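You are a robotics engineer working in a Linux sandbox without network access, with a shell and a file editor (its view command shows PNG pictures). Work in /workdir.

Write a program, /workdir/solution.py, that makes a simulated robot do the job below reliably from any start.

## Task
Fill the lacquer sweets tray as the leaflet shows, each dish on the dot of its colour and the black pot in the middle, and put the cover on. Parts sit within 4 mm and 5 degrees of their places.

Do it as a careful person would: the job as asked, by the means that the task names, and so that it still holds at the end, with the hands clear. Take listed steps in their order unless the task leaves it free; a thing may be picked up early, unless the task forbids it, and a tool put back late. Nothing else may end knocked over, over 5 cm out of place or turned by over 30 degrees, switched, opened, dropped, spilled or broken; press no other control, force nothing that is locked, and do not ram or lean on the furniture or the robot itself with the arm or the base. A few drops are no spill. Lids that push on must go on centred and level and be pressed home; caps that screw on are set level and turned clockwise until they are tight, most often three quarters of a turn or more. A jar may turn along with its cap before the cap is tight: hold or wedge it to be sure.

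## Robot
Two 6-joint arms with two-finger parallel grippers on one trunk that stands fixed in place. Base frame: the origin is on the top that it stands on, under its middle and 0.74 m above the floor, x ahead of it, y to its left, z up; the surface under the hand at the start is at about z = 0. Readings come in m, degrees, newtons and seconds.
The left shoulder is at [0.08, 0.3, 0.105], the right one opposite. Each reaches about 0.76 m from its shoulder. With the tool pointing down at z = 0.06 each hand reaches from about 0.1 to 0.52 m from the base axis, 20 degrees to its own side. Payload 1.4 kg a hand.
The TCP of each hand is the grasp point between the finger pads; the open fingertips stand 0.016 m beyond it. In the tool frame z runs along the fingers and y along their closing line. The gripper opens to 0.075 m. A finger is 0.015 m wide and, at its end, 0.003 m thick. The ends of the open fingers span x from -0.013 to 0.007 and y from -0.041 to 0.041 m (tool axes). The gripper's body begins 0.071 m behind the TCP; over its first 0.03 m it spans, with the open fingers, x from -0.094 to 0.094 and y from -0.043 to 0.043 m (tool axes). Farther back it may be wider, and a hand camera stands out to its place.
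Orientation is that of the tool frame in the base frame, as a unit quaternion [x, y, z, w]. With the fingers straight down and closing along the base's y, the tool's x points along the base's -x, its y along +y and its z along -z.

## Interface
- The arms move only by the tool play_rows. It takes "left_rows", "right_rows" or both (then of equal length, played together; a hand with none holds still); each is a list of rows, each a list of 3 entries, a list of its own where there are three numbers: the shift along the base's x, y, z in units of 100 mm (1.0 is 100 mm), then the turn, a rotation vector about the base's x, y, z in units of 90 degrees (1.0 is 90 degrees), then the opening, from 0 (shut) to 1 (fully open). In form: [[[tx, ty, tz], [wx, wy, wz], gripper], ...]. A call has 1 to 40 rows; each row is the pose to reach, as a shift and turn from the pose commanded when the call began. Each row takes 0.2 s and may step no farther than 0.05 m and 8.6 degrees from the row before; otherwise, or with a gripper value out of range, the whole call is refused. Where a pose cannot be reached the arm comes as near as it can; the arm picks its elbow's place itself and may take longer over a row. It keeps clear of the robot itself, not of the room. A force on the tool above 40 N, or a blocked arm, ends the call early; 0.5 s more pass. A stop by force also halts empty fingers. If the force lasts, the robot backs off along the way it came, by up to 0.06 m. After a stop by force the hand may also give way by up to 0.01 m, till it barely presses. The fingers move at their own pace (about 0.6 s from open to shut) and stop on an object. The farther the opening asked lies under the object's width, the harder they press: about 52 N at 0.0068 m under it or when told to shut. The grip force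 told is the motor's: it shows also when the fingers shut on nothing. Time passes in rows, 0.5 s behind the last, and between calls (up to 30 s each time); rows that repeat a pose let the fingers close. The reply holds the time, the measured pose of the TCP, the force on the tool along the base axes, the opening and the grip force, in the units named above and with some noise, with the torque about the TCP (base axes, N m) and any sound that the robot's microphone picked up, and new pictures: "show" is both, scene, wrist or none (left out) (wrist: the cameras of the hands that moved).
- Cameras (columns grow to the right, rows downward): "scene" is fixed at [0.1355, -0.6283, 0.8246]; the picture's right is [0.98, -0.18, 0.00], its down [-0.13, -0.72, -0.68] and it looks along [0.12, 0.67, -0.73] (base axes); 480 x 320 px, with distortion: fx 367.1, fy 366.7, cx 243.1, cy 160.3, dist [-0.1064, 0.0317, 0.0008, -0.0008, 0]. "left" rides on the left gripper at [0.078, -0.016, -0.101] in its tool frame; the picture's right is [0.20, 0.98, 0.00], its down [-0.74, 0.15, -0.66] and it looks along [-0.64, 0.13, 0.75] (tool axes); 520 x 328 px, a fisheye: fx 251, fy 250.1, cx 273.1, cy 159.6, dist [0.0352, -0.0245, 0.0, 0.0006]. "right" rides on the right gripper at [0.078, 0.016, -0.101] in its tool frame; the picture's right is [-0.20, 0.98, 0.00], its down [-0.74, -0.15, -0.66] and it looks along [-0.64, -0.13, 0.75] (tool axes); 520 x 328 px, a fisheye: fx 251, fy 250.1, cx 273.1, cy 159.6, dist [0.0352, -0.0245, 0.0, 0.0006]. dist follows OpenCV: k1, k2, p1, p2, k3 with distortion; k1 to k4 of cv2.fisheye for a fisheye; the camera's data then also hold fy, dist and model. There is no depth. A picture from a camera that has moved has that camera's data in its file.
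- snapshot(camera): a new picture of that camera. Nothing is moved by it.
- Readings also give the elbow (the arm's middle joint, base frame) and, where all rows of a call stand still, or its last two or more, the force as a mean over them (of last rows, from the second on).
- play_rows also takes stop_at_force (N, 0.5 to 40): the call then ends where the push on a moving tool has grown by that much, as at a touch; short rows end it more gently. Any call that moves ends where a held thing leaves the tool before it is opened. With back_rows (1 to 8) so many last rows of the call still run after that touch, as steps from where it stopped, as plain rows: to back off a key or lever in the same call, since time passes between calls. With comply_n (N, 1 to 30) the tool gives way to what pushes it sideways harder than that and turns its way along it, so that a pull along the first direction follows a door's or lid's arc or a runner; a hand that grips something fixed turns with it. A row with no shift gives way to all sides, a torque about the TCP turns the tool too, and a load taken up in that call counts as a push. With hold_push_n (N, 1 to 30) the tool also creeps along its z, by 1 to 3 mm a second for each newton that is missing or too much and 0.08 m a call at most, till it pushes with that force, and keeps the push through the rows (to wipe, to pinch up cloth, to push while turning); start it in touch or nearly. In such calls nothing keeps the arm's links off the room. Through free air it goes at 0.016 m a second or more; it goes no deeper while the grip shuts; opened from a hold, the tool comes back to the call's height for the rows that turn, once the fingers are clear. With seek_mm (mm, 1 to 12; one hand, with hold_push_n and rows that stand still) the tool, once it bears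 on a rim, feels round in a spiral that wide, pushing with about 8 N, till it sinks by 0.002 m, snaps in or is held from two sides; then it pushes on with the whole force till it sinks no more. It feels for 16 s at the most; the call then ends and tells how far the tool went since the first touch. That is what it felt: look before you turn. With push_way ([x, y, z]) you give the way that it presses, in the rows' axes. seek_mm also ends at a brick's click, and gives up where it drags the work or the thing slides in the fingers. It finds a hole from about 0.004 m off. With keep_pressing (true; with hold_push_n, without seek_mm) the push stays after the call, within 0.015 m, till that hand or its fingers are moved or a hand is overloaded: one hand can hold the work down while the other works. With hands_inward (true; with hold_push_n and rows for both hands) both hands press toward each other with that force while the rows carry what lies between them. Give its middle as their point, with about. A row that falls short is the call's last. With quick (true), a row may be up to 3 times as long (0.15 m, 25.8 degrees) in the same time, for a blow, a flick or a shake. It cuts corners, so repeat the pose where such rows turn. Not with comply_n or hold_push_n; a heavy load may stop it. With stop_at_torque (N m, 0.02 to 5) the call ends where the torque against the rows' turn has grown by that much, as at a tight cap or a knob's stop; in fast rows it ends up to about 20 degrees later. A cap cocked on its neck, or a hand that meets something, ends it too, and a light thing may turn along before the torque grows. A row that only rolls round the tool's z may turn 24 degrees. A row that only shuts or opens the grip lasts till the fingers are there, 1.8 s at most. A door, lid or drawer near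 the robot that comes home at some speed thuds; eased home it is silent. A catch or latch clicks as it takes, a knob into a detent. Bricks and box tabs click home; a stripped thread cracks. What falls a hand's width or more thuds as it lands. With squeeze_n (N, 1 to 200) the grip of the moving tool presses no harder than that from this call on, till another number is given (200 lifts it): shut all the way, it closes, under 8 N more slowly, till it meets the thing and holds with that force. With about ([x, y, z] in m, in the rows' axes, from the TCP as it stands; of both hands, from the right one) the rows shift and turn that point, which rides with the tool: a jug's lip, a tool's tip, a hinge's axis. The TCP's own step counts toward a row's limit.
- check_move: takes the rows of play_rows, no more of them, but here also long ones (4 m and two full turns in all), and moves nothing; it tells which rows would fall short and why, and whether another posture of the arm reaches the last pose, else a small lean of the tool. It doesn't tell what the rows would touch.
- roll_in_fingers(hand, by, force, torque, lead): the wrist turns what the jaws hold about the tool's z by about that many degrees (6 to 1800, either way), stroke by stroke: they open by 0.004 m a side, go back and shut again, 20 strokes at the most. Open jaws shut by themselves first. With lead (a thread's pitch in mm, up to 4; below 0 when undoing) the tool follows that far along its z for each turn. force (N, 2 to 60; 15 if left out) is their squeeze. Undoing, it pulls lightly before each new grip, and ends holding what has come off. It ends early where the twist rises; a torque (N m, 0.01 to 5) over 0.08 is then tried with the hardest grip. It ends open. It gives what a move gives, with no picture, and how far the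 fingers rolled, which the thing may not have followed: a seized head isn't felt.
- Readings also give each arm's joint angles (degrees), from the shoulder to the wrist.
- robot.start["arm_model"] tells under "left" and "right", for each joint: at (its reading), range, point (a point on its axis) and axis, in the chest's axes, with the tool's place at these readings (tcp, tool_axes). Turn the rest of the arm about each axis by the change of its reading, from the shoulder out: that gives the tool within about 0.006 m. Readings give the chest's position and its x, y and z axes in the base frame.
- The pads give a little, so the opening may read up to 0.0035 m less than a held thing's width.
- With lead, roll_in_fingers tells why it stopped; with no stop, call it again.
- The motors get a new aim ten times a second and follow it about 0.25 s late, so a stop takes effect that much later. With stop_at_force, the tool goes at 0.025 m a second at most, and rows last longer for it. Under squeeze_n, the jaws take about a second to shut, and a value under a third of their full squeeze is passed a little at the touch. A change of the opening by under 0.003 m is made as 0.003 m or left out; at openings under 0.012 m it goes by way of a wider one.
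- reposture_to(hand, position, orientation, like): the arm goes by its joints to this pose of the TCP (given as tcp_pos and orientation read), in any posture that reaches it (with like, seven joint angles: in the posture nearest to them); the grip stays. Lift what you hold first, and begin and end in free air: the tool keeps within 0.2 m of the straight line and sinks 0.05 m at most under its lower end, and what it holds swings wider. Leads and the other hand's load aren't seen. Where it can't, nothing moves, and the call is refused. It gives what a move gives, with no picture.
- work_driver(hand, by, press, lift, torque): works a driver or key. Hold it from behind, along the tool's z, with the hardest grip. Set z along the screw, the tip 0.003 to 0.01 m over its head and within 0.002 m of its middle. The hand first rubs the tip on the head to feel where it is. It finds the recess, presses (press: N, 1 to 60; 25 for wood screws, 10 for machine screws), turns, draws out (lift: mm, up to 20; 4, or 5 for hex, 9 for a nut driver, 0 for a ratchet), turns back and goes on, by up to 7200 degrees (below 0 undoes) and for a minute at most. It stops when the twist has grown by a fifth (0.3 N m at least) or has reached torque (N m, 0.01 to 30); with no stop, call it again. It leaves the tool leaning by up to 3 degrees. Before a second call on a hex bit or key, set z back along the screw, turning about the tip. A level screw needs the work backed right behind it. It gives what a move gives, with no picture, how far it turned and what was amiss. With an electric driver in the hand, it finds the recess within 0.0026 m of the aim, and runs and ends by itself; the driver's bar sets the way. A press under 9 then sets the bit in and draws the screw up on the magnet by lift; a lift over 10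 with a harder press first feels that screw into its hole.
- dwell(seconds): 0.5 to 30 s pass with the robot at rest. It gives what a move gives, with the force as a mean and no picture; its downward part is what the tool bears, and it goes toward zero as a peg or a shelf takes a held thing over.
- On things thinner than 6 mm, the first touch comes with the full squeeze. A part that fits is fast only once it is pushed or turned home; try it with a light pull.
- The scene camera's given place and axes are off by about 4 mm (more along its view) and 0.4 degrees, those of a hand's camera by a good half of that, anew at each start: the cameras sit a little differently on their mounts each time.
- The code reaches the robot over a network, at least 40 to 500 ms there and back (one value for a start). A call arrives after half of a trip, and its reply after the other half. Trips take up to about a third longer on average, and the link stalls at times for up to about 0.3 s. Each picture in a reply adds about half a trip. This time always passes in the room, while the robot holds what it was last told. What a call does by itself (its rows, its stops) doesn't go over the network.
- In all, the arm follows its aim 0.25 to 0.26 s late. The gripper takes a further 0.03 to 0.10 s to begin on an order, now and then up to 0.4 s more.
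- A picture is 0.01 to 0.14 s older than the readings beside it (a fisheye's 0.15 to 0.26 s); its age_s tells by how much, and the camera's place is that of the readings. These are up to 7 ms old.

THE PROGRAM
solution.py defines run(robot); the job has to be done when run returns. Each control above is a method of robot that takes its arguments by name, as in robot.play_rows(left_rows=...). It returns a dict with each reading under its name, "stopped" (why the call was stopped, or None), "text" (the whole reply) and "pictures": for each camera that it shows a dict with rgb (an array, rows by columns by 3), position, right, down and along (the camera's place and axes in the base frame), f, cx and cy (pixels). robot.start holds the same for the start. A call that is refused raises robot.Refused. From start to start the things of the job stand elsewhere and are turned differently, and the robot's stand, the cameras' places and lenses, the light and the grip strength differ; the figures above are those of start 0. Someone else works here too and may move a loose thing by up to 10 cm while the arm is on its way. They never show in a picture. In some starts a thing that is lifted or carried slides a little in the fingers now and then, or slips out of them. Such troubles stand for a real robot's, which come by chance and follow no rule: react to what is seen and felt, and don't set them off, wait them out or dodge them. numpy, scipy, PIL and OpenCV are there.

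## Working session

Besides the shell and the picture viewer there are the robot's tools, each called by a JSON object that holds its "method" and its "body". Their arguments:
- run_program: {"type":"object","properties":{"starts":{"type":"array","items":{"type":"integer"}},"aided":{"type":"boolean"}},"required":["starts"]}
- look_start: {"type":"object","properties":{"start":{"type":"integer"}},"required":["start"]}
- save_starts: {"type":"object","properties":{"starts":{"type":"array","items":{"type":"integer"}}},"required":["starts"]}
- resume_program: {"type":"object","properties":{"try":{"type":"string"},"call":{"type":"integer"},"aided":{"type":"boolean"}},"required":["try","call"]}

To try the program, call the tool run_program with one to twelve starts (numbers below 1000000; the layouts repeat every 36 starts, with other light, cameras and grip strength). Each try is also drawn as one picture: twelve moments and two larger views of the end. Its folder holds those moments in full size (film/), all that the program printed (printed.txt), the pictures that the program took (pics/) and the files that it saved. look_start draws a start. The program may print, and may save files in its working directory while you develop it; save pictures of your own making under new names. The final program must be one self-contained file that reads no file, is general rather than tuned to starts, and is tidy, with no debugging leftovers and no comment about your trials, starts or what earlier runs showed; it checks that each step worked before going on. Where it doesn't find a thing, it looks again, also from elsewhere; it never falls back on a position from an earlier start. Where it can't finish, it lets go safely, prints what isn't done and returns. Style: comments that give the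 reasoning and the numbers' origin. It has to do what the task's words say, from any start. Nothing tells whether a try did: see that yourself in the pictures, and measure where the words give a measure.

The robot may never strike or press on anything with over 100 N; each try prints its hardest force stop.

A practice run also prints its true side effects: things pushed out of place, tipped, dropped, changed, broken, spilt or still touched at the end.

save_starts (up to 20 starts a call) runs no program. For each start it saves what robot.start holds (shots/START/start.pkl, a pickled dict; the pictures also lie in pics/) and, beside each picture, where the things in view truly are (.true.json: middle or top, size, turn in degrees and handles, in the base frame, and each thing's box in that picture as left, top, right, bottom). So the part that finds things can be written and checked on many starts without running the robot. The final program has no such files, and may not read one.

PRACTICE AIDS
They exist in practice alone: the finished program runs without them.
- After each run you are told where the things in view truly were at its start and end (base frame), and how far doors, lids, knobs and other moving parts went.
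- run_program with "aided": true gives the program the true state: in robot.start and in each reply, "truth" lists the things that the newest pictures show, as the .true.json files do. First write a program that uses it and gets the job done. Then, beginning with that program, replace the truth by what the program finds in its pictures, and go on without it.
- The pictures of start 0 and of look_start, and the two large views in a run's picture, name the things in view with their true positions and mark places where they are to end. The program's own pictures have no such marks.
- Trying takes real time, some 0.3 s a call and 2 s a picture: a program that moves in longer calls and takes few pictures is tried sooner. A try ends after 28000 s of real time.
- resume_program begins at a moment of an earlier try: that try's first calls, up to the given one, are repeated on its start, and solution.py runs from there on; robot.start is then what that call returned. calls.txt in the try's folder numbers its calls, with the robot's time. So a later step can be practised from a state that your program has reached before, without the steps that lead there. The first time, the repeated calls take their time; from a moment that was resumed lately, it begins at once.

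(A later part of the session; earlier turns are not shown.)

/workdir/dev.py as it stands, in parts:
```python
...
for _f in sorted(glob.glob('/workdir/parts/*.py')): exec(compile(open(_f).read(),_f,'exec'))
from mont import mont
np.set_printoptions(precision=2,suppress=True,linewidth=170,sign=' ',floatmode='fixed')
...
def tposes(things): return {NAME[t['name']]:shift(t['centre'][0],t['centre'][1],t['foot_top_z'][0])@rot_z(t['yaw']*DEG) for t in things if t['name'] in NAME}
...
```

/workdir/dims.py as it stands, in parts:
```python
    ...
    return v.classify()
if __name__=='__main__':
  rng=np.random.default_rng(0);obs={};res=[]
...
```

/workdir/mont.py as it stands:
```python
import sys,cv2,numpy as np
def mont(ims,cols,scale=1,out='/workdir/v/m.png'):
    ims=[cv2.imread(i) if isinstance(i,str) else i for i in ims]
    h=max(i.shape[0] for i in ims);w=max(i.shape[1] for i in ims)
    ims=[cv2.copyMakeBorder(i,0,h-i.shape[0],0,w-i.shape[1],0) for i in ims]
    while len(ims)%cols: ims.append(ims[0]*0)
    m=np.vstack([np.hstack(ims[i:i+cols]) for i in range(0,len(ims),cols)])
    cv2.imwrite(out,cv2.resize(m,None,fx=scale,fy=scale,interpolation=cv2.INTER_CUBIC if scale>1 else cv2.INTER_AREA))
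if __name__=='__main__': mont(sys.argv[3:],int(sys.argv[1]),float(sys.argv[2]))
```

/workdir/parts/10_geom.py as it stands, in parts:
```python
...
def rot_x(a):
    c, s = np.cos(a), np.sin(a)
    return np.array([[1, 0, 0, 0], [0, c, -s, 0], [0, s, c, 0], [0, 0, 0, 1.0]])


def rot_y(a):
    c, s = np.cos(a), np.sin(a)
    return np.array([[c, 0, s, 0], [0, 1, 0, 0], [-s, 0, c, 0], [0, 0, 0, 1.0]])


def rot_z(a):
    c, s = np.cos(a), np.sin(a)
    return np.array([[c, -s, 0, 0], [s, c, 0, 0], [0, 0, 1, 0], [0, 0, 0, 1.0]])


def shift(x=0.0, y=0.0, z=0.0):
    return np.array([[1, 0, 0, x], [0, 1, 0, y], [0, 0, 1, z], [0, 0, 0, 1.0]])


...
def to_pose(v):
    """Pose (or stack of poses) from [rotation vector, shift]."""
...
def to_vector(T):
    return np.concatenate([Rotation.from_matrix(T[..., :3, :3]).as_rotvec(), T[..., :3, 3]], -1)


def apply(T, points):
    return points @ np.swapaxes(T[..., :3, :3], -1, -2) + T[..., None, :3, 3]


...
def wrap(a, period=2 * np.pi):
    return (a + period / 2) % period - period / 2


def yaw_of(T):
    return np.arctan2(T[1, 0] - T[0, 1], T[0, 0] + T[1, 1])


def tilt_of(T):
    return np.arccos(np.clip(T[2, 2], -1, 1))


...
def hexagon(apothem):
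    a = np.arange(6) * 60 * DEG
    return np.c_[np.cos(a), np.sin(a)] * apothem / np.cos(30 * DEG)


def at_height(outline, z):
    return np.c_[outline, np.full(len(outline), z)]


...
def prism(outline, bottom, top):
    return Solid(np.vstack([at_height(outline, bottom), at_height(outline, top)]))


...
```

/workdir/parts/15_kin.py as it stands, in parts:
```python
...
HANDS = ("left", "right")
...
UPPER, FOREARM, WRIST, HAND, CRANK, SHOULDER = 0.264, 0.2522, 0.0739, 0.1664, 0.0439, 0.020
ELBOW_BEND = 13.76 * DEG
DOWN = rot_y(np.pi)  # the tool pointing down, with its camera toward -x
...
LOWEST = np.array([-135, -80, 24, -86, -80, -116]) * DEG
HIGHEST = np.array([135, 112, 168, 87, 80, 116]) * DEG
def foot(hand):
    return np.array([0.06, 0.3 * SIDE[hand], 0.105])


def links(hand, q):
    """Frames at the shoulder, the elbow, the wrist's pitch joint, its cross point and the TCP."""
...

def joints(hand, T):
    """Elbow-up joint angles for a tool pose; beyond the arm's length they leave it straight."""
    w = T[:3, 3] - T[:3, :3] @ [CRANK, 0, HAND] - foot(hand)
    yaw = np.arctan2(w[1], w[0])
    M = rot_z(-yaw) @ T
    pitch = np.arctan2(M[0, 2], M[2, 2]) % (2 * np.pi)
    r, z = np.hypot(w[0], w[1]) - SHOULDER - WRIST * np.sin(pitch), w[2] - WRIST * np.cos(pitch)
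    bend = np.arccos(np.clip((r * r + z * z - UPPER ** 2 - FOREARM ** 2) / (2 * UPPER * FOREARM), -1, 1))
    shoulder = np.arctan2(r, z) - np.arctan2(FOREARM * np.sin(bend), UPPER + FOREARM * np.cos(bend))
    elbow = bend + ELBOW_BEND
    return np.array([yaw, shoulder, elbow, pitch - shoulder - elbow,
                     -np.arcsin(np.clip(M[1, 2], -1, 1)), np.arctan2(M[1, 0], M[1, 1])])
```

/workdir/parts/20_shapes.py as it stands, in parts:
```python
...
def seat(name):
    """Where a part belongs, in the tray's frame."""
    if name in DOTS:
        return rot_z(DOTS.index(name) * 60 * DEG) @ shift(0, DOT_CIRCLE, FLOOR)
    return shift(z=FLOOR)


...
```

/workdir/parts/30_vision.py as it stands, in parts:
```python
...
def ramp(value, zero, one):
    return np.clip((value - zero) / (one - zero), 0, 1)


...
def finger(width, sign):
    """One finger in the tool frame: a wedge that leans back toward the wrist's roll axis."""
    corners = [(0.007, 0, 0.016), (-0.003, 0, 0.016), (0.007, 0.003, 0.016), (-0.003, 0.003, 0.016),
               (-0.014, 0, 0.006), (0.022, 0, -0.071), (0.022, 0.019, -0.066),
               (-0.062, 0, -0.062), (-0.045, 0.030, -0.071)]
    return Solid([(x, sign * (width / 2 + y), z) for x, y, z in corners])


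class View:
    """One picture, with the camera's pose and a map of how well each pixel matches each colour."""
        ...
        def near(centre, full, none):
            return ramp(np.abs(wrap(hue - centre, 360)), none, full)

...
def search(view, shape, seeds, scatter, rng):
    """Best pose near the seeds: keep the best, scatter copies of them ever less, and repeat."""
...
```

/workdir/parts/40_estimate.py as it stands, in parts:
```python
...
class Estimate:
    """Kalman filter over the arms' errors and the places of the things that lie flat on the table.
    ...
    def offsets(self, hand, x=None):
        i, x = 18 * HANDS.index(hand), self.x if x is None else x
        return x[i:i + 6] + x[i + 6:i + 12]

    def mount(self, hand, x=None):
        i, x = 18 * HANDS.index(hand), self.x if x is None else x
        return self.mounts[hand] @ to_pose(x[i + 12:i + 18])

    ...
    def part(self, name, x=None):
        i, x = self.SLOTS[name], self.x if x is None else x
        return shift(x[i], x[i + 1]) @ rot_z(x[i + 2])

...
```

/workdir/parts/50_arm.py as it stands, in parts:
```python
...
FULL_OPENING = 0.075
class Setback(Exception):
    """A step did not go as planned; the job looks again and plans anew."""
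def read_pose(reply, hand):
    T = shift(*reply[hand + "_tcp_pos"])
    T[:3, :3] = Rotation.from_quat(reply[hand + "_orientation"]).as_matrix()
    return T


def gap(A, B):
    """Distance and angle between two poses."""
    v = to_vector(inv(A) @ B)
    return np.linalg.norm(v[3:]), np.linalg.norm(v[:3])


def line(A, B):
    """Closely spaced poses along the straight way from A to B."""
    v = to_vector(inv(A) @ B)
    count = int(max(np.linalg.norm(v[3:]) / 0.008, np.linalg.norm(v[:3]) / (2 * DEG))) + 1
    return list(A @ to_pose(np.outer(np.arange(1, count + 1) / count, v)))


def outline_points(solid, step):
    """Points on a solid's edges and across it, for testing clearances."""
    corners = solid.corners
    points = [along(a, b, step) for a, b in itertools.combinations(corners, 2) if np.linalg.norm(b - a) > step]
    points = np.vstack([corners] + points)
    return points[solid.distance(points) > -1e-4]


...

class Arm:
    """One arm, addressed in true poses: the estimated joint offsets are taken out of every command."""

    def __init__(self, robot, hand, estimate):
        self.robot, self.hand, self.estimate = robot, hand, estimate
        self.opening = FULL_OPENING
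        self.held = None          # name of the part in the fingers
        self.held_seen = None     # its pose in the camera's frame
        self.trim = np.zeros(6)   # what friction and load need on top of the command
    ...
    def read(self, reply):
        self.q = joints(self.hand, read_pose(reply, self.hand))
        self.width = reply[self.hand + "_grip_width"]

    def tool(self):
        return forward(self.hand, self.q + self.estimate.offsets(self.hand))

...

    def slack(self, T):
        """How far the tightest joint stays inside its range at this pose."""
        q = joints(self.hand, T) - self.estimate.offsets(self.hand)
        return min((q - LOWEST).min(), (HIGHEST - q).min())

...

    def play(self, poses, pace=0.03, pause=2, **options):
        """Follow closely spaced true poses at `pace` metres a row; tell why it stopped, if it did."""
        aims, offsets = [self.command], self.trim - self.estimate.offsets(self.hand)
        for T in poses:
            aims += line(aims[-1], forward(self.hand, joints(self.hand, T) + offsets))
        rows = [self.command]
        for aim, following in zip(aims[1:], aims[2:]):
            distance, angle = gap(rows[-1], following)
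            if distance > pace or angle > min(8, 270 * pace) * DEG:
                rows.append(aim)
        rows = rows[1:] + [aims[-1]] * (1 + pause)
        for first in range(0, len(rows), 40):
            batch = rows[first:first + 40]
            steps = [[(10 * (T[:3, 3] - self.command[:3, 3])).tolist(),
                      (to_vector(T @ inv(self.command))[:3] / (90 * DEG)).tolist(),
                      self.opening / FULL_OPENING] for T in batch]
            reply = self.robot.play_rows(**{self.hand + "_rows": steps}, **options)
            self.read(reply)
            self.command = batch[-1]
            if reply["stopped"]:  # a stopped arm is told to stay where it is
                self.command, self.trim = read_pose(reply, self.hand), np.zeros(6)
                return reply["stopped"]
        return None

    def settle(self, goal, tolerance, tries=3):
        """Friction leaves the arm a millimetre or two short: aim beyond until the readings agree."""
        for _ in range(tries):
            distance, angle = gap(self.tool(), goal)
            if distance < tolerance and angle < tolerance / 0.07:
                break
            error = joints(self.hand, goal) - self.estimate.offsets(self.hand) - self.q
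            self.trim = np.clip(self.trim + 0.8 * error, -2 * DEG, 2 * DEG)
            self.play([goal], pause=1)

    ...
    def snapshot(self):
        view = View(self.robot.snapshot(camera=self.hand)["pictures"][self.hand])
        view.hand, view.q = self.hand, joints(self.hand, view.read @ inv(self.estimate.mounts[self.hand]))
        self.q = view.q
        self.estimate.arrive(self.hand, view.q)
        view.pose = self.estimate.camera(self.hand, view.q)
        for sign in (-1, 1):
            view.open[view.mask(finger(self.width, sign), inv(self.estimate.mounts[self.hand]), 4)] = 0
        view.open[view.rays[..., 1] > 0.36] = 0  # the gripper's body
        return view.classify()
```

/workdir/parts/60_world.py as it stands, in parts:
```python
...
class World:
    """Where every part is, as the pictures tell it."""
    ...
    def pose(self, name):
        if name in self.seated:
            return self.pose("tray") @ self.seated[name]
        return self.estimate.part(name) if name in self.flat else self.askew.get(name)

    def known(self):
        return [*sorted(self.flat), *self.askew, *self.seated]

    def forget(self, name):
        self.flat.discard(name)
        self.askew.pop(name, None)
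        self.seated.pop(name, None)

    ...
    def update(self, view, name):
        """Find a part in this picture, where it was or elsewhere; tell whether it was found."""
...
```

View /workdir/v/m.png

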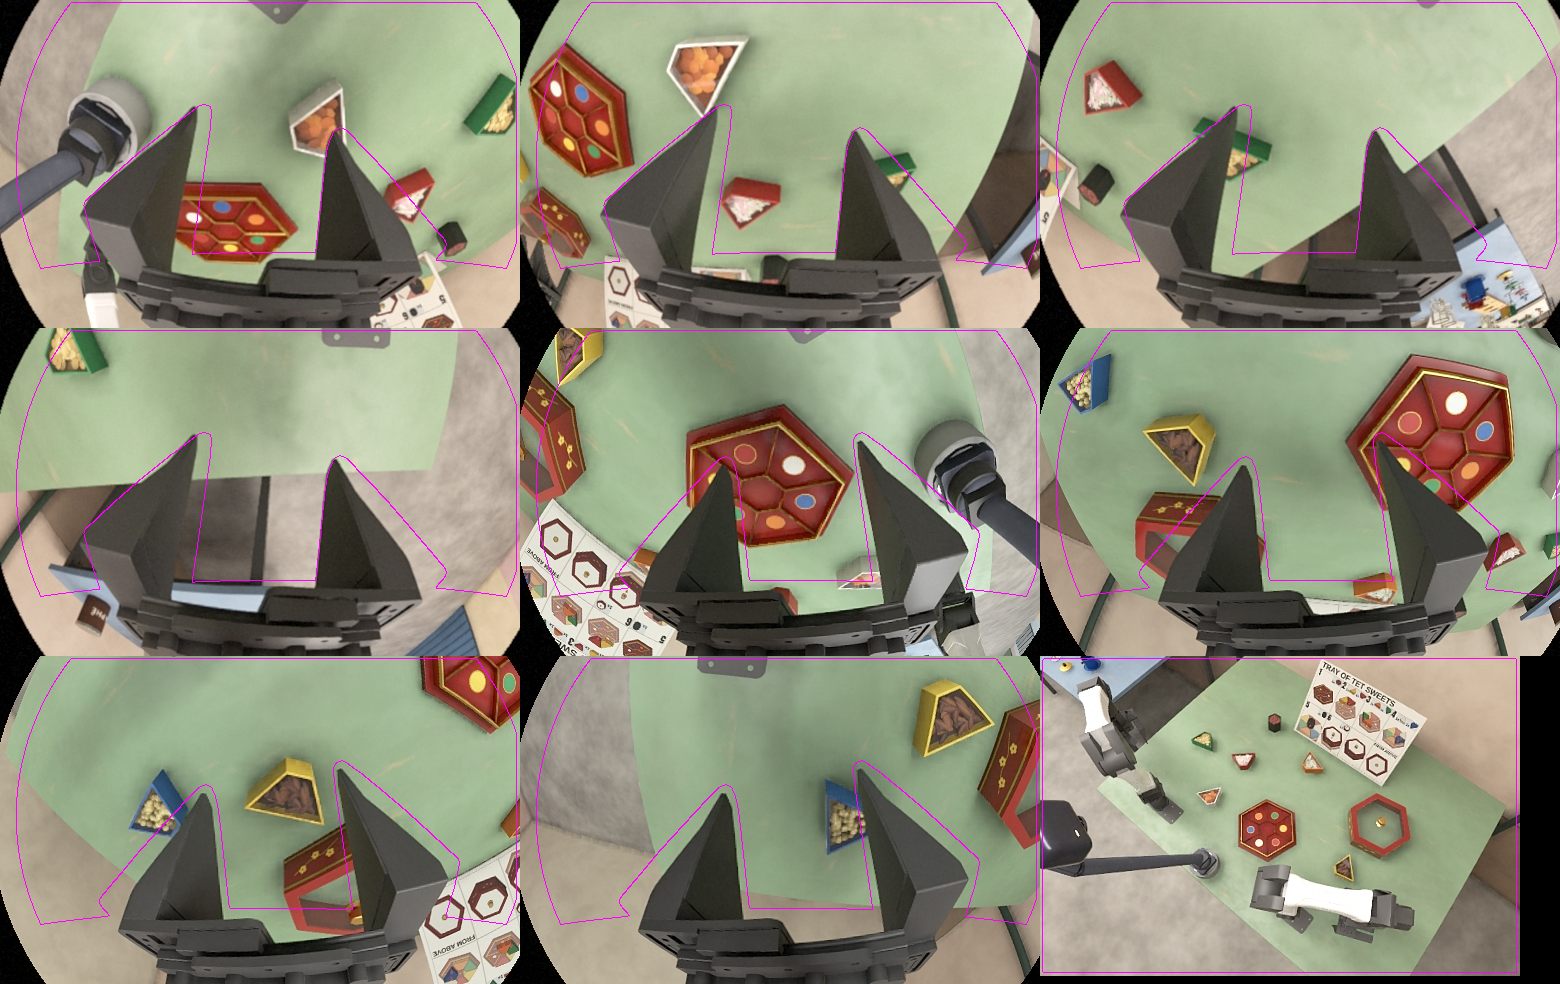

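```bash
cd /workdir && python3 - <<'E'
p='parts/15_kin.py';s=open(p).read()
s=s[:s.index('def joints(hand, T):')]+'''def joints(hand, T):
    """Elbow-up joint angles for tool poses; beyond the arm's length they leave it straight."""
    x, y, z = np.moveaxis(T[..., :3, 3] - T[..., :3, :3] @ [CRANK, 0, HAND] - foot(hand), -1, 0)
    yaw = np.arctan2(y, x)
    c, s = np.cos(yaw)[..., None], np.sin(yaw)[..., None]
    outward, sideways = c * T[..., 0, :3] + s * T[..., 1, :3], c * T[..., 1, :3] - s * T[..., 0, :3]
    pitch = np.arctan2(outward[..., 2], T[..., 2, 2]) % (2 * np.pi)
    r, z = np.hypot(x, y) - SHOULDER - WRIST * np.sin(pitch), z - WRIST * np.cos(pitch)
    bend = np.arccos(np.clip((r * r + z * z - UPPER ** 2 - FOREARM ** 2) / (2 * UPPER * FOREARM), -1, 1))
    shoulder = np.arctan2(r, z) - np.arctan2(FOREARM * np.sin(bend), UPPER + FOREARM * np.cos(bend))
    elbow = bend + ELBOW_BEND
    swing, roll = -np.arcsin(np.clip(sideways[..., 2], -1, 1)), np.arctan2(sideways[..., 0], sideways[..., 1])
    return np.stack([yaw, shoulder, elbow, pitch - shoulder - elbow, swing, roll], -1)


def to_polar(hand, T):
    """A tool pose as bearing and distance from the arm's foot, height, twist about the vertical
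    (counted from the bearing) and two angles of tilt. Straight lines in these keep a load level."""
    x, y = T[:2, 3] - foot(hand)[:2]
    bearing, twist = np.arctan2(y, x), yaw_of(T @ DOWN)
    return np.r_[bearing, np.hypot(x, y), T[2, 3], wrap(twist - bearing), to_vector(rot_z(-twist) @ T @ DOWN)[:2]]


def from_polar(hand, bearing, distance, z, twist=0.0, tilt_x=0.0, tilt_y=0.0):
    place = shift(*foot(hand)[:2], z) @ rot_z(bearing) @ shift(distance) @ rot_z(twist)
    return place @ to_pose([tilt_x, tilt_y, 0, 0, 0, 0]) @ DOWN


'''
open(p,'w').write(s)

p='parts/50_arm.py';s=open(p).read()
a=s.index('def outline_points');b=s.index('class Arm:')
s=s[:a]+'''def skin(solid, step):
    """Points all over a solid's surface, for testing clearances."""
    hull, points = ConvexHull(solid.corners), [solid.corners]
    for a, b, c in solid.corners[hull.simplices]:
        for start, end in zip(*(np.linspace(a, d, 2 + int(np.ptp([a, b, c], axis=0).max() / step)) for d in (b, c))):
            points.append(np.linspace(start, end, 2 + int(np.linalg.norm(end - start) / step)))
    points = np.vstack(points)
    return points[np.unique((points / step).round() + 0.0, axis=0, return_index=True)[1]]


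# The gripper's body with its camera, and the wrist behind it (tool frame).
BODY = np.vstack([skin(box((-0.094, 0.100), (-0.046, 0.046), (-0.115, -0.071)), 0.02),
                  skin(box((-0.085, -0.005), (-0.04, 0.04), (-0.27, -0.115)), 0.04)])
FINGER = skin(finger(0, 1), 0.008)


def finger_points(width):
    one = FINGER + [0, width / 2, 0]
    return np.vstack([one, one * [1, -1, 1]])


'''+s[b:]
a=s.index('    def slack(self, T):');b=s.index('    def play(self')
s=s[:a]+'''    def load(self):
        """Points on the fingers and on what they hold (tool frame)."""
        points = finger_points(max(self.opening, self.width))
        if self.held is None:
            return points
        return np.vstack([points, apply(inv(self.grasp()), skin(SHAPES[self.held].solids[0], 0.02))])

    def slack(self, T):
        """How far the tightest joint stays inside its range at each of these poses."""
        q = joints(self.hand, T) - self.estimate.offsets(self.hand)
        return np.minimum(q - LOWEST, HIGHEST - q).min(-1)

    def raised(self, poses, floor):
        """The poses, lifted where needed to keep the fingers and their load above the floor."""
        poses = np.array(poses)
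        poses[..., 2, 3] += np.maximum(floor - apply(poses, self.load())[..., 2].min(-1), 0)
        return poses

    def within_reach(self, poses):
        """The poses, with the fingers swung away from the arm's foot as little as it takes: that is
        how the wrist's short pitch range reaches high or far. No pose gets lower by it."""
        load, angles, out = self.load(), np.arange(46) * DEG, []
        for T in poses:
            bearing = to_polar(self.hand, T)[0]
            leaned = to_pose(np.outer(angles, [np.sin(bearing), -np.cos(bearing), 0, 0, 0, 0])) @ T
            lowest = (leaned[:, 2, :3] @ load.T).min(1)
            leaned[:, :3, 3] = T[:3, 3] + np.outer(np.maximum(lowest[0] - lowest, 0), UP)
            slack = self.slack(leaned)
            if slack.max() < -2 * DEG:
                raise Setback("a pose is out of reach")
            out.append(leaned[np.minimum(slack, 0).argmax()])
        return np.array(out)

    def move(self, goal, **options):
        """Go straight to a pose nearby."""
        return self.play(self.within_reach(line(self.tool(), goal)), **options)

'''+s[b:]
s=s.replace('''        for _ in range(tries):
            distance, angle = gap(self.tool(), goal)''','''        goal = self.within_reach([goal])[0]
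        for _ in range(tries):
            distance, angle = gap(self.tool(), goal)''')
open(p,'w').write(s)
E
cat > parts/70_plan.py <<'E'
# ---------------------------------------------------------------- planning

# The post between the arms, and each arm's base plate and column.
FIXTURES = [prism(hexagon(0.052), 0, 0.07), prism(hexagon(0.030), 0, 0.6)]
for _x, _y, _ in map(foot, HANDS):
    FIXTURES += [box((_x - 0.04, _x + 0.04), (_y - 0.10, _y + 0.10), (0, 0.02)),
                 prism(hexagon(0.040) + [_x, _y], 0, 0.15)]

EMPTY_FLOOR = 0.11  # empty fingers travel above the tallest loose thing, the cover's knob
SHAFT = 0.036       # the last of the way down lies between dishes, and has to be level
RELAY_COST = 3.0    # setting a part down for a new grip counts as much as a grip tilted by 35 degrees


class Grip:
    """The ways to hold a part: tool poses in its frame, each with a cost that grows with its tilt.

    The fingers reach only `depth` below the top, so that they stay some millimetres above the
    tray's rim (for a dish), the dishes (for the pot) or the window (for the cover's knob)."""

    def __init__(self, top, depth, width, opening, turns):
        self.top, self.width, self.opening = top, width, opening
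        self.release = width + 0.010
        pad, poses, costs = skin(finger(0, 1), 0.002), [], []
        for tilt in np.arange(-45, 46, 5) * DEG:
            points = apply(DOWN @ rot_y(tilt), pad)
            lowest = points[:, 2].min()
            touching = points[points[:, 2] < lowest + depth, 0]
            centred = shift(-(touching.min() + touching.max()) / 2, 0, top - depth - lowest)
            for turn in np.arange(turns) * 2 * np.pi / turns:
                poses.append(rot_z(turn) @ centred @ DOWN @ rot_y(tilt))
                costs.append((tilt / (20 * DEG)) ** 2)
        self.poses, self.costs = np.array(poses), np.array(costs)


GRIPS = dict.fromkeys(DOTS, Grip(DISH_TOP, 0.015, 0.056, FULL_OPENING, 2))  # by its two parallel walls
GRIPS.update(pot=Grip(POT_TOP, 0.014, 0.050, 0.070, 6), cover=Grip(KNOB_TOP, 0.018, 0.022, 0.045, 12))


class Planner:
    """Chooses arms, grips, places to set a part down, and ways between them."""

    def __init__(self, world, arms):
        self.world, self.arms = world, arms

    def clearance(self, points, skip):
        """The least distance of each set of points from the fixtures and the known things."""
        least = np.min([solid.distance(points).min(-1) for solid in FIXTURES], axis=0)
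        for name in self.world.known():
            if name != skip:
                local = apply(inv(self.world.pose(name)), points)
                for solid in SHAPES[name].solids:
                    least = np.minimum(least, solid.distance(local).min(-1))
        return least

    def body_room(self, arm, poses, skip):
        """The room round the gripper's body, which also has to miss its own upper arm."""
        points = apply(poses, BODY)
        room = np.minimum(self.clearance(points, skip), points[..., 2].min(-1))
        for i, q in enumerate(joints(arm.hand, poses)):
            x, y, z = apply(inv(links(arm.hand, q)[0]), points[i]).T
            room[i] = min(room[i], np.hypot(np.hypot(x, y), z - np.clip(z, 0, UPPER)).min() - 0.035)
        return room

    def strain(self, arm, poses, margin=2 * DEG):
        """A cost for coming near the joints' limits; infinite within the margin."""
        slack = arm.slack(poses)
        return np.where(slack < margin, np.inf, 1.5 * ramp(slack, 10 * DEG, 0) ** 2)

    def crowding(self, arm, poses, opening, name, cost):
        """Add to each finite cost one for the hand's coming near other things."""
        cost, possible = cost.copy(), np.isfinite(cost)
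        if possible.any():
            fingers = self.clearance(apply(poses[possible], finger_points(opening)), name)
            room = np.minimum(fingers, self.body_room(arm, poses[possible], name) / 4)
            cost[possible] += np.where(room < 0.0015, np.inf, ramp(room, 0.005, 0))
        return cost

    def seats(self, name):
        turns = SHAPES[name].turns
        return np.array([self.world.pose("tray") @ seat(name) @ rot_z(2 * np.pi * k / turns) for k in range(turns)])

    def seat_costs(self, arm, name, grasps, margin=2 * DEG):
        """The cost of seating a part, by grasp and by turn of the part."""
        poses = self.seats(name) @ grasps[:, None]
        cost = np.maximum(self.strain(arm, poses, margin), self.strain(arm, shift(z=SHAFT) @ poses, margin))
        return self.crowding(arm, poses, GRIPS[name].release, name, cost)

    def spots(self, name):
        """Free places on the table, each with the cost of seating the part from there."""
        shape, grip = SHAPES[name], GRIPS[name]
        places = np.array([(x, y, 0) for x in np.arange(0.14, 0.52, 0.025) for y in np.arange(-0.45, 0.46, 0.025)])
        circle = at_height(hexagon(shape.radius), 0.005)
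        room = self.clearance(places[:, None] + np.vstack([circle, circle / 2]), name)
        yaws = np.arange(0, 360 / shape.turns, 20) * DEG
        free = room > 0.02
        spots = to_pose([(0, 0, yaw, *place) for place in places[free] for yaw in yaws] or np.zeros((0, 6)))
        onward = np.full(len(spots), np.inf)
        for arm in self.arms:
            costs = grip.costs + self.seat_costs(arm, name, grip.poses).min(1)
            for grasp, cost in zip(grip.poses[np.isfinite(costs)], costs[np.isfinite(costs)]):
                onward = np.minimum(onward, cost + self.strain(arm, spots @ grasp, 4 * DEG))
        onward += np.repeat(ramp(room[free], 0.07, 0.02), len(yaws))
        return spots[np.isfinite(onward)], onward[np.isfinite(onward)]

    def choose(self, name, avoid):
        """The arm and the tool's pose (part's frame) for picking a part up, and the grasp that
        results. At the edge of its reach the hand may lean sideways: the jaws then right the part."""
        grip, options, relay = GRIPS[name], [], None
        leans = np.array([0, -5, 5, -10, 10, -15, 15]) * DEG
        picks = grip.poses[:, None] @ np.array([rot_x(lean) for lean in leans])
        for with_relay in (False, True):
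            if with_relay:
                if options and min(option[0] for option in options) < RELAY_COST:
                    break
                relay = self.spots(name)
            for arm in self.arms:
                poses = self.world.pose(name) @ picks
                cost = grip.costs[:, None] + (leans / (4 * DEG)) ** 2 + self.strain(arm, poses)
                for i in np.flatnonzero(np.isfinite(cost).any(1)):
                    if with_relay:
                        onward = self.strain(arm, relay[0] @ grip.poses[i], 4 * DEG) + relay[1]
                        cost[i] += RELAY_COST + onward.min(initial=np.inf)
                    else:
                        cost[i] += self.seat_costs(arm, name, grip.poses[i:i + 1]).min()
                for hand, failed in avoid:  # try another way than one that has just failed
                    alike = np.linalg.norm(to_vector(inv(failed) @ grip.poses)[:, :3], axis=1) < 8 * DEG
                    cost[alike] += 2 * (hand == arm.hand)
                cost = self.crowding(arm, poses, grip.opening, name, cost)
                i, k = np.unravel_index(cost.argmin(), cost.shape)
                options.append((cost[i, k], arm, picks[i, k], grip.poses[i]))
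        cost, *choice = min(options, key=lambda option: option[0])
        if not np.isfinite(cost):
            raise Setback("no grip reaches both the part and its place")
        return choice

    def spot_for(self, arm):
        """Where to set down a part that cannot be seated as it is held."""
        name, grasp = arm.held, arm.grasp()
        spots, cost = self.spots(name)
        cost = cost + self.strain(arm, spots @ grasp) + np.linalg.norm(spots[:, :3, 3] - arm.tool()[:3, 3], axis=1)
        best = np.argsort(cost)[:100]
        cost = self.crowding(arm, spots[best] @ grasp, GRIPS[name].opening, name, cost[best])
        if not np.isfinite(cost).any():
            raise Setback("no free place to set the part down")
        return spots[best[cost.argmin()]]

    def floor(self, arm, poses):
        """How high a way has to keep. A load goes no higher than it must, but it allows for things
        near the way having been moved into it."""
        if arm.held is None:
            return EMPTY_FLOOR
        floor, reach = 0.055, SHAPES[arm.held].radius + 0.10
        for name in set(self.world.known()) - {"leaflet"}:
            T = self.world.pose(name)
            for solid in SHAPES[name].solids:
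                corners = apply(T, solid.corners)
                if np.linalg.norm(poses[:, None, :2, 3] - corners[:, :2], axis=-1).min() < reach:
                    floor = max(floor, corners[:, 2].max() + 0.018)
        return floor

    def way(self, arm, goal):
        """Up, across and down. The way across bends in or out where the leaflet or the post is near."""
        start = arm.tool()
        a, b = to_polar(arm.hand, start), to_polar(arm.hand, goal)
        steps = np.linspace(0, 1, 2 + int((np.abs(b - a) / [0.04, 0.015, 0.015, 0.06, 0.06, 0.06]).max()))
        best, most = None, 0.0
        for bend in (0, -0.05, 0.05, -0.10, 0.10, -0.18):
            across = np.array([from_polar(arm.hand, *(a + s * (b - a) + [0, bend * np.sin(np.pi * s), 0, 0, 0, 0]))
                               for s in steps])
            across = arm.raised(across, self.floor(arm, across))
            try:
                up, across, down = map(arm.within_reach, (line(start, across[0]), across, line(across[-1], goal)))
            except Setback:
                continue
            room = np.minimum(self.body_room(arm, across, None), self.clearance(apply(across, arm.load()), None))
            if room.min() > most:
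                best, most = [*up, *across, *down], room.min()
            if most > min(0.015, room[0], room[-1]) - 0.002:
                break
        if best is None:
            raise Setback("no clear way")
        return best
E
cat > t13.py <<'E'
# planner dry run on the true layouts
exec(open('dev.py').read())
import json
class Fake:
    def __init__(s,st):s.start=st
    def reposture_to(s,**k):return s.start
def truth(i):
    d={}
    for f in glob.glob('shots/%d/pics/*.true.json'%i): d.update(tposes(json.load(open(f))['things']))
    return d
def setup(i,rng=None):
    st=pickle.load(open('shots/%d/start.pkl'%i,'rb'));rb=Fake(st);tp=truth(i)
    est=Estimate({h:inv(read_pose(st,h))@View(st['pictures'][h]).read for h in HANDS});arms=[Arm(rb,h,est) for h in HANDS];w=World(est)
    for n,T in tp.items():
        if n=='leaflet': w.askew[n]=T@shift(y=-.0965)
        else: w.lay(n,T)
    if rng is not None:
        for k in (0,18): est.x[k:k+6]=rng.normal(size=6)*est.STEADY
    return w,arms,Planner(w,arms)
def goto(pl,arm,T):
    way=pl.way(arm,T);arm.q=joints(arm.hand,way[-1])-arm.estimate.offsets(arm.hand);return way
def dry(w,arms,pl):
    out=''
    for n in STEPS:
        if w.pose(n) is None: out+=' ?'+n;continue
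        out+=' |'
        for k in range(4):
            try:
                arm,pick,g=pl.choose(n,[]);P=w.pose(n)
                goto(pl,arm,arm.raised(P@pick,max(EMPTY_FLOOR,GRIPS[n].top+.035)));arm.q=joints(arm.hand,arm.within_reach([shift(z=.03)@P@pick])[0])-arm.estimate.offsets(arm.hand)
                arm.held=n;arm.held_seen=inv(arm.estimate.mount(arm.hand))@inv(g);w.forget(n)
                out+=' %s%d'%(arm.hand[0],round(to_vector(rot_z(-yaw_of(g@DOWN))@g@DOWN)[1]/DEG))+('L%d'%round(gap(pick,g)[1]/DEG) if gap(pick,g)[1]>.01 else '')
                c=pl.seat_costs(arm,n,g[None],0)[0]
                S=pl.seats(n)[c.argmin()] if np.isfinite(c.min()) else pl.spot_for(arm)
                way=goto(pl,arm,shift(z=.06)@S@g);lean=max(tilt_of(T@inv(g)) for T in way)/DEG
                if lean>20: out+='(%d)'%lean
                arm.held=None
                if np.isfinite(c.min()): w.seated[n]=seat(n);break
                w.lay(n,S)
            except Setback as e:
                out+=' FAIL %s: %s'%(n,e);w.forget(n)
                for a in arms:a.held=None
                break
    return out
if __name__=='__main__':
  for i in (map(int,sys.argv[1:]) if sys.argv[1:] else range(36)):
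    t0=time.time();o=dry(*setup(i));print('%2d %2.0fs'%(i,time.time()-t0),o,flush=True)
E
python3 -c "
exec(open('dev.py').read());print(BODY.shape,FINGER.shape,FINGER[:,2].max(),BODY.min(0),BODY.max(0))"; timeout 560 python3 t13.py
```

```text
(180, 3) (205, 3) 0.016 [-0.09 -0.05 -0.27] [ 0.10  0.05 -0.07]
 0  3s  | l-5 l0 | l0 | l0 | l0 | l0 | l0 | l-20 | r-20
 1  5s  | l-15 | l0 | l0 l0 | l0 l0 ?white | l0 | l0 | r15 l0
 2  3s  | l-20 | l0 | l10 | l-15 l0 | l0 | l-5 | l0 | l-35
 3  3s  | l-5 | l-15 | l0 l0 | l0 | l15 | r0 | r-15 | r-10
 4  2s  | l0 | l-5 | l0 | l0 | l0 | r0 | l0 | r-20
 5  2s  | l0 | l0 | l-10 | l0 l-5 | l-10 | r-25 | l-10 | r-25
 6  3s  | r0 | l-10 | l-35 | l0 r-10 | l5 | r0 l-15 | r-15 | r-15
 7  4s  | l0 | l15 | l5L5 | l0 | l0 | l-10 | l5 | r10 l0
 8  4s  | l5 | l-5 | l-5 l0 | l-5 | l0 | l-15 | l10 | r0 l-10
 9  3s  | l0 | l0 l0 | l0 | l0 | l5 | r0 l0 | l-25 | r-25
10  2s  | l0 | l-15 l0 | l-10L10 | l0 | l0 | r5 | l-15 | r-25
11  3s  | l0 | l0 | l15 l0 | l10L5 | l-5 | l0 | l0 | l-25
12  3s  | l0 | l-15 | l-10 | l0 | l5 | r0 | l0 | r-10
13  3s  | r-5 | r0 | r5 | l0 | l15 r0 | r0 | r-10 | r-5
14  3s  | l0 | l-5 | l0 r-10 | l-10 | l-15 | r0 r-20 | l-15 | r-25
15  3s  | r15 | r-15 | r0 | l-35 r0 | r0 | r0 | r-20 | r5
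16  4s  | l-5 l-5 | l-15 | r0 | l0 | l0 r-5 | FAIL blue: no clear way | l10 | r10
17  3s  | r10 | l0 | l25L5(20) | l-20 | l0 | r0 l-10 | l10(22) | r-20
18  2s  | l-15 | l0 ?orange | l0 | l0 | FAIL blue: no clear way | l-10 | r-20
19  4s  | r0 | r0 | l0 r5 | l0 r-5 | l0 | r-10 | l-35 | r-10
20  4s  | r-5 | r0 r0 | r-5 | r-5 | r0 | r0 r0 | l5 r0 | r-10
21  3s  | r-25 | l-10L5 | l0 | l0 | l-10 r-5 | FAIL blue: no clear way | l5 | r-10
22  3s  | r5 | l15 | l0 l0 | l-5 | r0 | r0 | l0 | r5
23  3s  | l0 l0 | l0 | l-5 l0 | l0 | l0 | l-5 | l-25 | r-25
24  3s  | r0 | l-25 r0 | r0 | l5 | l0 r0 | r0 | r15(25) | r-5
25  3s  | r10 | l-5 | r-10 | l0 l-5 | l-5 | r5 | l-10 | r0
26  4s  | l0 | l5 | l0 | l10 | l-5 ?blue | l-10 | r-10 l5(20)
27  3s  | r5 r0 | r0 | r0 | r0 | l-20 | r0 r0 | r-20 | r0
28  2s  | r-15 | l0 r-5 | l-10 | l-25 | l-15 | FAIL blue: no clear way | l-20 | r-15
29  3s  | r0 | r5 | r-5 | l5 | l0 r0 | r10 | l-20 | r-15
30  3s  | l-10 | l-10 | l0 l0 | l-10 | l10 | r5 | r-25 | r-10
31  3s  | r0 | l0 l-10 | r-20 | l-5 | r0 | r0 r0 | l-25 | r0
32  3s  | r0 | l5 | l0 | l-5 | l0 | r5 | l0 | r0
33  3s  | r5 r-15 | l-25 | l-5 | l-15 | r0 | r-5 | l-15 | r-15
34  2s  | l-5 | l-10 | l-25 | l-10 | l-25 | r15 r0 r-15 | l-25 | r-20
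35  2s  | r20(20) | l0 r15 | r-15 | l5 | r-10 | r-5 | l-25 | r15
```

```bash
cd /workdir && ls parts
cat > t14.py <<'E'
__name__='x';exec(open('t13.py').read())
for i in map(int,sys.argv[1:]):
    w,arms,pl=setup(i);ow=pl.way;print(i,w.pose('blue')[:2,3],w.pose('tray')[:2,3])
    def way(arm,goal):
        try: return ow(arm,goal)
        except Setback:
            a,b=to_polar(arm.hand,arm.tool()),to_polar(arm.hand,goal);print(arm.hand,arm.held,a,b)
            ac=np.array([from_polar(arm.hand,*(a+s*(b-a))) for s in np.linspace(0,1,12)]);ac=arm.raised(ac,pl.floor(arm,ac));print(arm.slack(ac)/DEG);print(joints(arm.hand,ac[[0,-1]])/DEG)
            try:
                ac=arm.within_reach(ac);print(pl.body_room(arm,ac,None)*1e3,pl.clearance(apply(ac,arm.load()),None)*1e3)
            except Setback as e:print(e)
            raise
    pl.way=way;dry(w,arms,pl)
E
python3 t14.py 16 18 21 28
```

```text
10_geom.py
15_kin.py
20_shapes.py
30_vision.py
40_estimate.py
50_arm.py
60_world.py
70_plan.py
16 [ 0.17 -0.31] [ 0.39 -0.01]
right None [ 0.60  0.44  0.10  0.05 -0.00 -0.09] [-0.03  0.09  0.12 -0.27  0.00  0.70]
[-7.98 -4.72 -4.09 -4.20 -4.62 -5.19 -5.80 -6.43 -7.04 -7.62 -8.16 -8.65]
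[[ 34.51  51.81  28.21  94.98  -0.22  -2.48]
 [-10.95   4.38 119.81  95.65  -3.88   4.64]]
[119.42 120.35 107.06 103.83  96.31  90.73  84.91  79.72  52.13  19.82 -11.72 -26.67] [ 67.00  50.21  46.11  46.00  46.00  46.00  46.00  58.07  65.78  74.00  65.47  38.31]
18 [ 0.20 -0.31] [ 0.33  0.09]
right None [ 0.01  0.34  0.13 -0.02  0.00  0.00] [-0.06  0.13  0.13 -0.19 -0.00  0.44]
[ 4.55  3.86  3.13  2.37  1.59  0.80  0.01 -0.80 -1.61 -2.43 -3.25 -4.09]
[[  0.18  24.86  72.80  82.45  -0.23   0.75]
 [ -8.19   0.30 113.49  91.09  -2.45   5.27]]
[111.73 107.49 103.14  98.87  94.40  96.24  89.54  70.90  54.07  35.60  17.35  -3.58] [ 50.94  50.64  52.48  59.59  69.00  76.32  75.87  75.45  75.05  74.67  74.32  74.00]
21 [ 0.18 -0.35] [ 0.36  0.00]
right None [ 0.65  0.41  0.10 -0.13 -0.00 -0.09] [-0.45  0.13  0.13  0.48  0.00  0.52]
[ 1.69  1.70  1.28  0.62 -0.12 -0.87 -1.62 -2.35 -3.08 -3.83 -4.62 -5.47]
[[ 36.75  39.53  50.20  85.31   0.59   6.72]
 [-12.22   2.57 114.19  92.47   7.06 -12.38]]
[144.80 130.01 132.19 125.51 112.52  97.39  86.53  84.69  63.42  36.67  10.31 -18.47] [ 67.00  67.00  67.00  59.24  46.13  46.20  46.54  47.36  50.27  63.67  74.00  54.25]
28 [ 0.17 -0.30] [ 0.44 -0.03]
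right None [ 0.52  0.43  0.10 -0.57 -0.00 -0.09] [ 0.09  0.10  0.13 -0.68 -0.22  0.71]
[ -3.23  -2.90  -3.42  -4.25  -5.20  -6.20  -7.19  -8.16  -9.07  -9.91 -10.65 -11.33]
[[ 27.86  45.29  40.19  90.23   2.56  30.76]
 [-10.73   5.84 117.97  98.33  -3.79  21.32]]
[121.42 116.25 108.08 103.10  98.21  94.23  88.12  72.72  44.45  13.04 -18.85 -26.45] [ 60.30  47.01  47.96  49.01  50.00  50.55  51.00  55.07  57.41  70.71  50.67  27.75]
```

```bash
cd /workdir && cat > solution.py <<'E'
exec(open('/workdir/dev.py').read().replace('from mont import mont',''))
def run(robot):
    h='right';C=from_polar(h,0,.25,.12)
    robot.reposture_to(hand=h,position=C[:3,3].tolist(),orientation=Rotation.from_matrix(C[:3,:3]).as_quat().tolist())
    out=[]
    for z in (.038,.08,.125):
      for tw in (0,30,60,90):
        for tilt in (0,15,30):
            rs=np.arange(.2,.045,-.01)
            Ts=[shift(*foot(h)[:2],z)@shift(r)@rot_z(tw*DEG)@rot_y(tilt*DEG)@DOWN for r in rs]
            rows=[[((T[:3,3]-C[:3,3])*10).tolist(),(to_vector(T@inv(C))[:3]/(np.pi/2)).tolist(),1] for T in Ts]
            r=robot.check_move(right_rows=rows);out.append((z,tw,tilt,rs,Ts,{k:v for k,v in r.items() if k!='pictures'}))
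    pickle.dump(out,open('log.pkl','wb'))
    print(out[0][-1])
E
```

```text
(no output)
```

{"method": "run_program", "body": {"starts": [16], "aided": true}}

```text
start 16: the program ran to its end; ended at 8 s after 37 calls; force stops 0; side effects: none; picture: runs/009_start16/film.png
truly, at the start (base frame, m): lacquer sweets tray middle [0.387, -0.006, 0.012], turned -83.0 degrees; red sweets dish middle [0.471, 0.266, 0.018], turned 105.0 degrees; yellow sweets dish middle [0.158, -0.141, 0.018], turned 83.0 degrees; green sweets dish middle [0.41, 0.396, 0.018], turned 96.0 degrees; orange sweets dish middle [0.166, 0.046, 0.018], turned 110.0 degrees; blue sweets dish middle [0.172, -0.309, 0.018], turned 163.0 degrees; white sweets dish middle [0.293, 0.217, 0.018], turned 63.0 degrees; melon seed pot middle [0.167, 0.307, 0.028], turned -165.0 degrees; lacquer cover middle [0.446, -0.287, 0.045], turned -75.0 degrees; leaflet middle [0.722, 0.087, 0.133], turned -98.0 degrees
truly, at the end (base frame, m): lacquer sweets tray middle [0.387, -0.006, 0.012], turned -83.0 degrees; red sweets dish middle [0.471, 0.266, 0.018], turned 105.0 degrees; yellow sweets dish middle [0.158, -0.141, 0.018], turned 83.0 degrees; green sweets dish middle [0.41, 0.396, 0.018], turned 96.0 degrees; orange sweets dish middle [0.166, 0.046, 0.018], turned 110.0 degrees; blue sweets dish middle [0.172, -0.309, 0.018], turned 163.0 degrees; white sweets dish middle [0.293, 0.217, 0.018], turned 63.0 degrees; melon seed pot middle [0.167, 0.307, 0.028], turned -165.0 degrees; lacquer cover middle [0.446, -0.287, 0.045], turned -75.0 degrees; leaflet middle [0.722, 0.087, 0.133], turned -98.0 degrees
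{'stopped': None, 'text': "right hand would fall short: row 6, 7, 8, 9, 10, 11, 12, 13, 14, 15, 16 (row 6: the arm would meet the robot's body; short by 0.008 m and 0.0 degrees; no clear posture reaches the last pose from here)", 'right hand would fall short': "row 6, 7, 8, 9, 10, 11, 12, 13, 14, 15, 16 (row 6: the arm would meet the robot's body; short by 0.008 m and 0.0 degrees; no clear posture reaches the last pose from here)", 'truth': [{'name': 'lacquer sweets tray', 'centre': [0.387, -0.006, 0.012], 'size': [0.238, 0.206, 0.023], 'yaw': -83.0, 'tilt': 0, 'foot_top_z': [0.0, 0.023]}, {'name': 'red sweets dish', 'centre': [0.471, 0.266, 0.018], 'size': [0.094, 0.056, 0.036], 'yaw': 105.0, 'tilt': 0, 'foot_top_z': [0.0, 0.036]}, {'name': 'yellow sweets dish', 'centre': [0.158, -0.141, 0.018], 'size': [0.094, 0.056, 0.036], 'yaw': 83.0, 'tilt': 0, 'foot_top_z': [0.0, 0.036]}, {'name': 'green sweets dish', 'centre': [0.41, 0.396, 0.018], 'size': [0.094, 0.056, 0.036], 'yaw': 96.0, 'tilt': 0, 'foot_top_z': [0.0, 0.036]}, {'name': 'orange sweets dish', 'centre': [0.166, 0.046, 0.018], 'size': [0.094, 0.056, 0.036], 'yaw': 110.0, 'tilt': 0, 'foot_top_z': [0.0, 0.036]}, {'name': 'blue sweets dish', 'centre': [0.172, -0.309, 0.018], 'size': [0.094, 0.056, 0.036], 'yaw': 163.0, 'tilt': 0, 'foot_top_z': [0.0, 0.036]}, {'name': 'white sweets dish', 'centre': [0.293, 0.217, 0.018], 'size': [0.094, 0.056, 0.036], 'yaw': 63.0, 'tilt': 0, 'foot_top_z': [0.0, 0.036]}, {'name': 'melon seed pot', 'centre': [0.167, 0.307, 0.028], 'size': [0.058, 0.05, 0.056], 'yaw': -165.0, 'tilt': 0, 'foot_top_z': [0.0, 0.056]}, {'name': 'lacquer cover', 'centre': [0.446, -0.287, 0.045], 'size': [0.227, 0.197, 0.09], 'yaw': -75.0, 'tilt': 0, 'foot_top_z': [0.0, 0.09]}, {'name': 'leaflet', 'centre': [0.722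, 0.087, 0.133], 'size': [0.42, 0.193, 0.265], 'yaw': -98.0, 'tilt': 0, 'foot_top_z': [0.0, 0.265]}]}
```

```bash
cd /workdir && cat > t15.py <<'E'
__name__='x';exec(open('t13.py').read())
import re
w,arms,pl=setup(16)
for n in w.known():w.forget(n)
for z,tw,tilt,rs,Ts,r in pickle.load(open('runs/009_start16/log.pkl','rb')):
    m=re.search(r'\(row (\d+): ([^;]*); short by ([\d.]+) m and ([\d.]+)',r['text'])
    room=pl.body_room(arms[1],np.array(Ts),None)
    k=int(m[1])-1 if m else -1
    print(z,tw,tilt,'first bad r=%.2f'%rs[k],m and m.groups()[1:],'my room there %.0f'%(room[k]*1e3),'q',joints('right',Ts[k])/DEG)
E
python3 t15.py
```

```text
0.038 0 0 first bad r=0.15 ("the arm would meet the robot's body", '0.008', '0.0') my room there -4 q [  0.00 -14.11 137.02  57.09  -0.00   0.00]
0.038 0 15 first bad r=0.12 ("the arm would meet the robot's body", '0.006', '0.0') my room there -7 q [  0.00  -4.93 134.37  65.56  -0.00   0.00]
0.038 0 30 first bad r=0.09 ("the arm would meet the robot's body", '0.006', '0.0') my room there -6 q [  0.00   4.59 133.99  71.42  -0.00   0.00]
0.038 30 0 first bad r=0.14 ("the arm would meet the robot's body", '0.012', '0.0') my room there -19 q [  7.03 -17.74 139.55  58.19  -0.00 -22.97]
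0.038 30 15 first bad r=0.12 ("the arm would meet the robot's body", '0.009', '0.0') my room there -25 q [ 12.42  -6.71 135.88  65.16   4.48 -17.01]
0.038 30 30 first bad r=0.09 ("the arm would meet the robot's body", '0.012', '0.0') my room there -26 q [ 17.27   2.92 135.68  70.78   6.33 -11.07]
0.038 60 0 first bad r=0.11 ("the arm would meet the robot's body", '0.012', '0.0') my room there 0 q [ 16.07 -29.06 145.99  63.07  -0.00 -43.93]
0.038 60 15 first bad r=0.10 ("the arm would meet the robot's body", '0.006', '0.0') my room there -5 q [ 27.41 -16.51 143.30  65.93   8.01 -31.69]
0.038 60 30 first bad r=0.09 ("the arm would meet the robot's body", '0.009', '0.0') my room there -11 q [ 34.88  -2.13 140.48  69.25  12.26 -22.10]
0.038 90 0 first bad r=0.12 ("the arm would meet the robot's body", '0.011', '0.0') my room there 21 q [ 20.09 -31.82 147.25  64.57  -0.00 -69.91]
0.038 90 15 first bad r=0.12 ("the arm would meet the robot's body", '0.006', '0.0') my room there 23 q [ 35.46 -21.52 146.24  64.12  12.17 -53.60]
0.038 90 30 first bad r=0.11 ("the arm would meet the robot's body", '0.012', '0.0') my room there 15 q [ 47.78  -8.34 145.30  66.19  19.63 -38.16]
0.08 0 0 first bad r=0.12 ("the arm would meet the robot's body", '0.008', '0.0') my room there -26 q [  0.00 -23.90 133.59  70.31  -0.00   0.00]
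0.08 0 15 first bad r=0.09 ("the arm would meet the robot's body", '0.011', '0.0') my room there -26 q [  0.00 -15.53 132.73  77.80  -0.00   0.00]
0.08 0 30 first bad r=0.08 ("the arm would meet the robot's body", '0.005', '0.0') my room there -15 q [  0.00  -2.66 130.41  82.24  -0.00   0.00]
0.08 30 0 first bad r=0.11 ("the arm would meet the robot's body", '0.011', '0.0') my room there -31 q [  8.44 -27.49 135.55  71.94  -0.00 -21.56]
0.08 30 15 first bad r=0.09 ("the arm would meet the robot's body", '0.01', '0.0') my room there -29 q [ 14.60 -17.15 133.82  77.82   3.94 -14.90]
0.08 30 30 first bad r=0.08 ("the arm would meet the robot's body", '0.008', '0.0') my room there -25 q [ 18.14  -4.29 131.85  81.91   5.90 -10.31]
0.08 60 0 first bad r=0.11 ("the arm would meet the robot's body", '0.004', '0.0') my room there 0 q [ 16.07 -30.66 137.10  73.56  -0.00 -43.93]
0.08 60 15 first bad r=0.10 ("the arm would meet the robot's body", '0.006', '0.0') my room there -5 q [ 27.41 -19.88 135.49  77.10   8.01 -31.69]
0.08 60 30 first bad r=0.09 ("the arm would meet the robot's body", '0.01', '0.0') my room there -11 q [ 34.88  -7.42 134.32  80.69  12.26 -22.10]
0.08 90 0 first bad r=0.11 ("the arm would meet the robot's body", '0.011', '0.0') my room there 11 q [ 21.76 -35.62 139.22  76.40  -0.00 -68.24]
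0.08 90 15 first bad r=0.11 ("the arm would meet the robot's body", '0.009', '0.0') my room there 13 q [ 37.85 -26.52 139.16  76.70  11.79 -51.19]
0.08 90 30 first bad r=0.11 ("the arm would meet the robot's body", '0.011', '0.0') my room there 16 q [ 47.78 -13.65 138.67  78.13  19.63 -38.16]
0.125 0 0 first bad r=0.07 ("the arm would meet the robot's body", '0.007', '0.0') my room there -26 q [  0.00 -35.71 128.97  86.73  -0.00   0.00]
0.125 0 15 first bad r=0.09 ('joint 4 at its end (1 is at the shoulder)', '0.008', '0.0') my room there -26 q [  0.00 -17.03 123.45  88.59  -0.00   0.00]
0.125 0 30 first bad r=0.20 ('joint 4 at its end (1 is at the shoulder)', '0.022', '14.0') my room there 101 q [ 0.00 19.82 93.57 96.61 -0.00  0.00]
0.125 30 0 first bad r=0.08 ("the arm would meet the robot's body", '0.007', '0.0') my room there -23 q [ 10.54 -34.26 128.41  85.85  -0.00 -19.46]
0.125 30 15 first bad r=0.09 ('joint 4 at its end (1 is at the shoulder)', '0.01', '0.0') my room there -29 q [ 14.60 -18.56 124.45  88.60   3.94 -14.90]
0.125 30 30 first bad r=0.20 ('joint 4 at its end (1 is at the shoulder)', '0.02', '17.0') my room there 79 q [ 11.24  17.24  96.82  94.60   9.25 -16.39]
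0.125 60 0 first bad r=0.10 ("the arm would meet the robot's body", '0.005', '0.0') my room there -7 q [ 17.32 -32.45 127.65  84.80  -0.00 -42.68]
0.125 60 15 first bad r=0.10 ("the arm would meet the robot's body", '0.004', '0.0') my room there -5 q [ 27.41 -21.11 125.97  87.87   8.01 -31.69]
0.125 60 30 first bad r=0.20 ('joint 4 at its end (1 is at the shoulder)', '0.005', '6.0') my room there 85 q [ 21.94   9.71 105.67  89.07  17.95 -34.14]
0.125 90 0 first bad r=0.10 ("the arm would meet the robot's body", '0.008', '0.0') my room there 2 q [ 23.70 -36.81 129.38  87.43  -0.00 -66.30]
0.125 90 15 first bad r=0.10 ('joint 4 at its end (1 is at the shoulder)', '0.006', '0.0') my room there 4 q [ 40.52 -28.94 130.17  88.65  11.35 -48.50]
0.125 90 30 first bad r=0.12 ('joint 4 at its end (1 is at the shoulder)', '0.006', '0.0') my room there 25 q [ 45.29 -15.31 129.14  88.48  20.60 -40.61]
```

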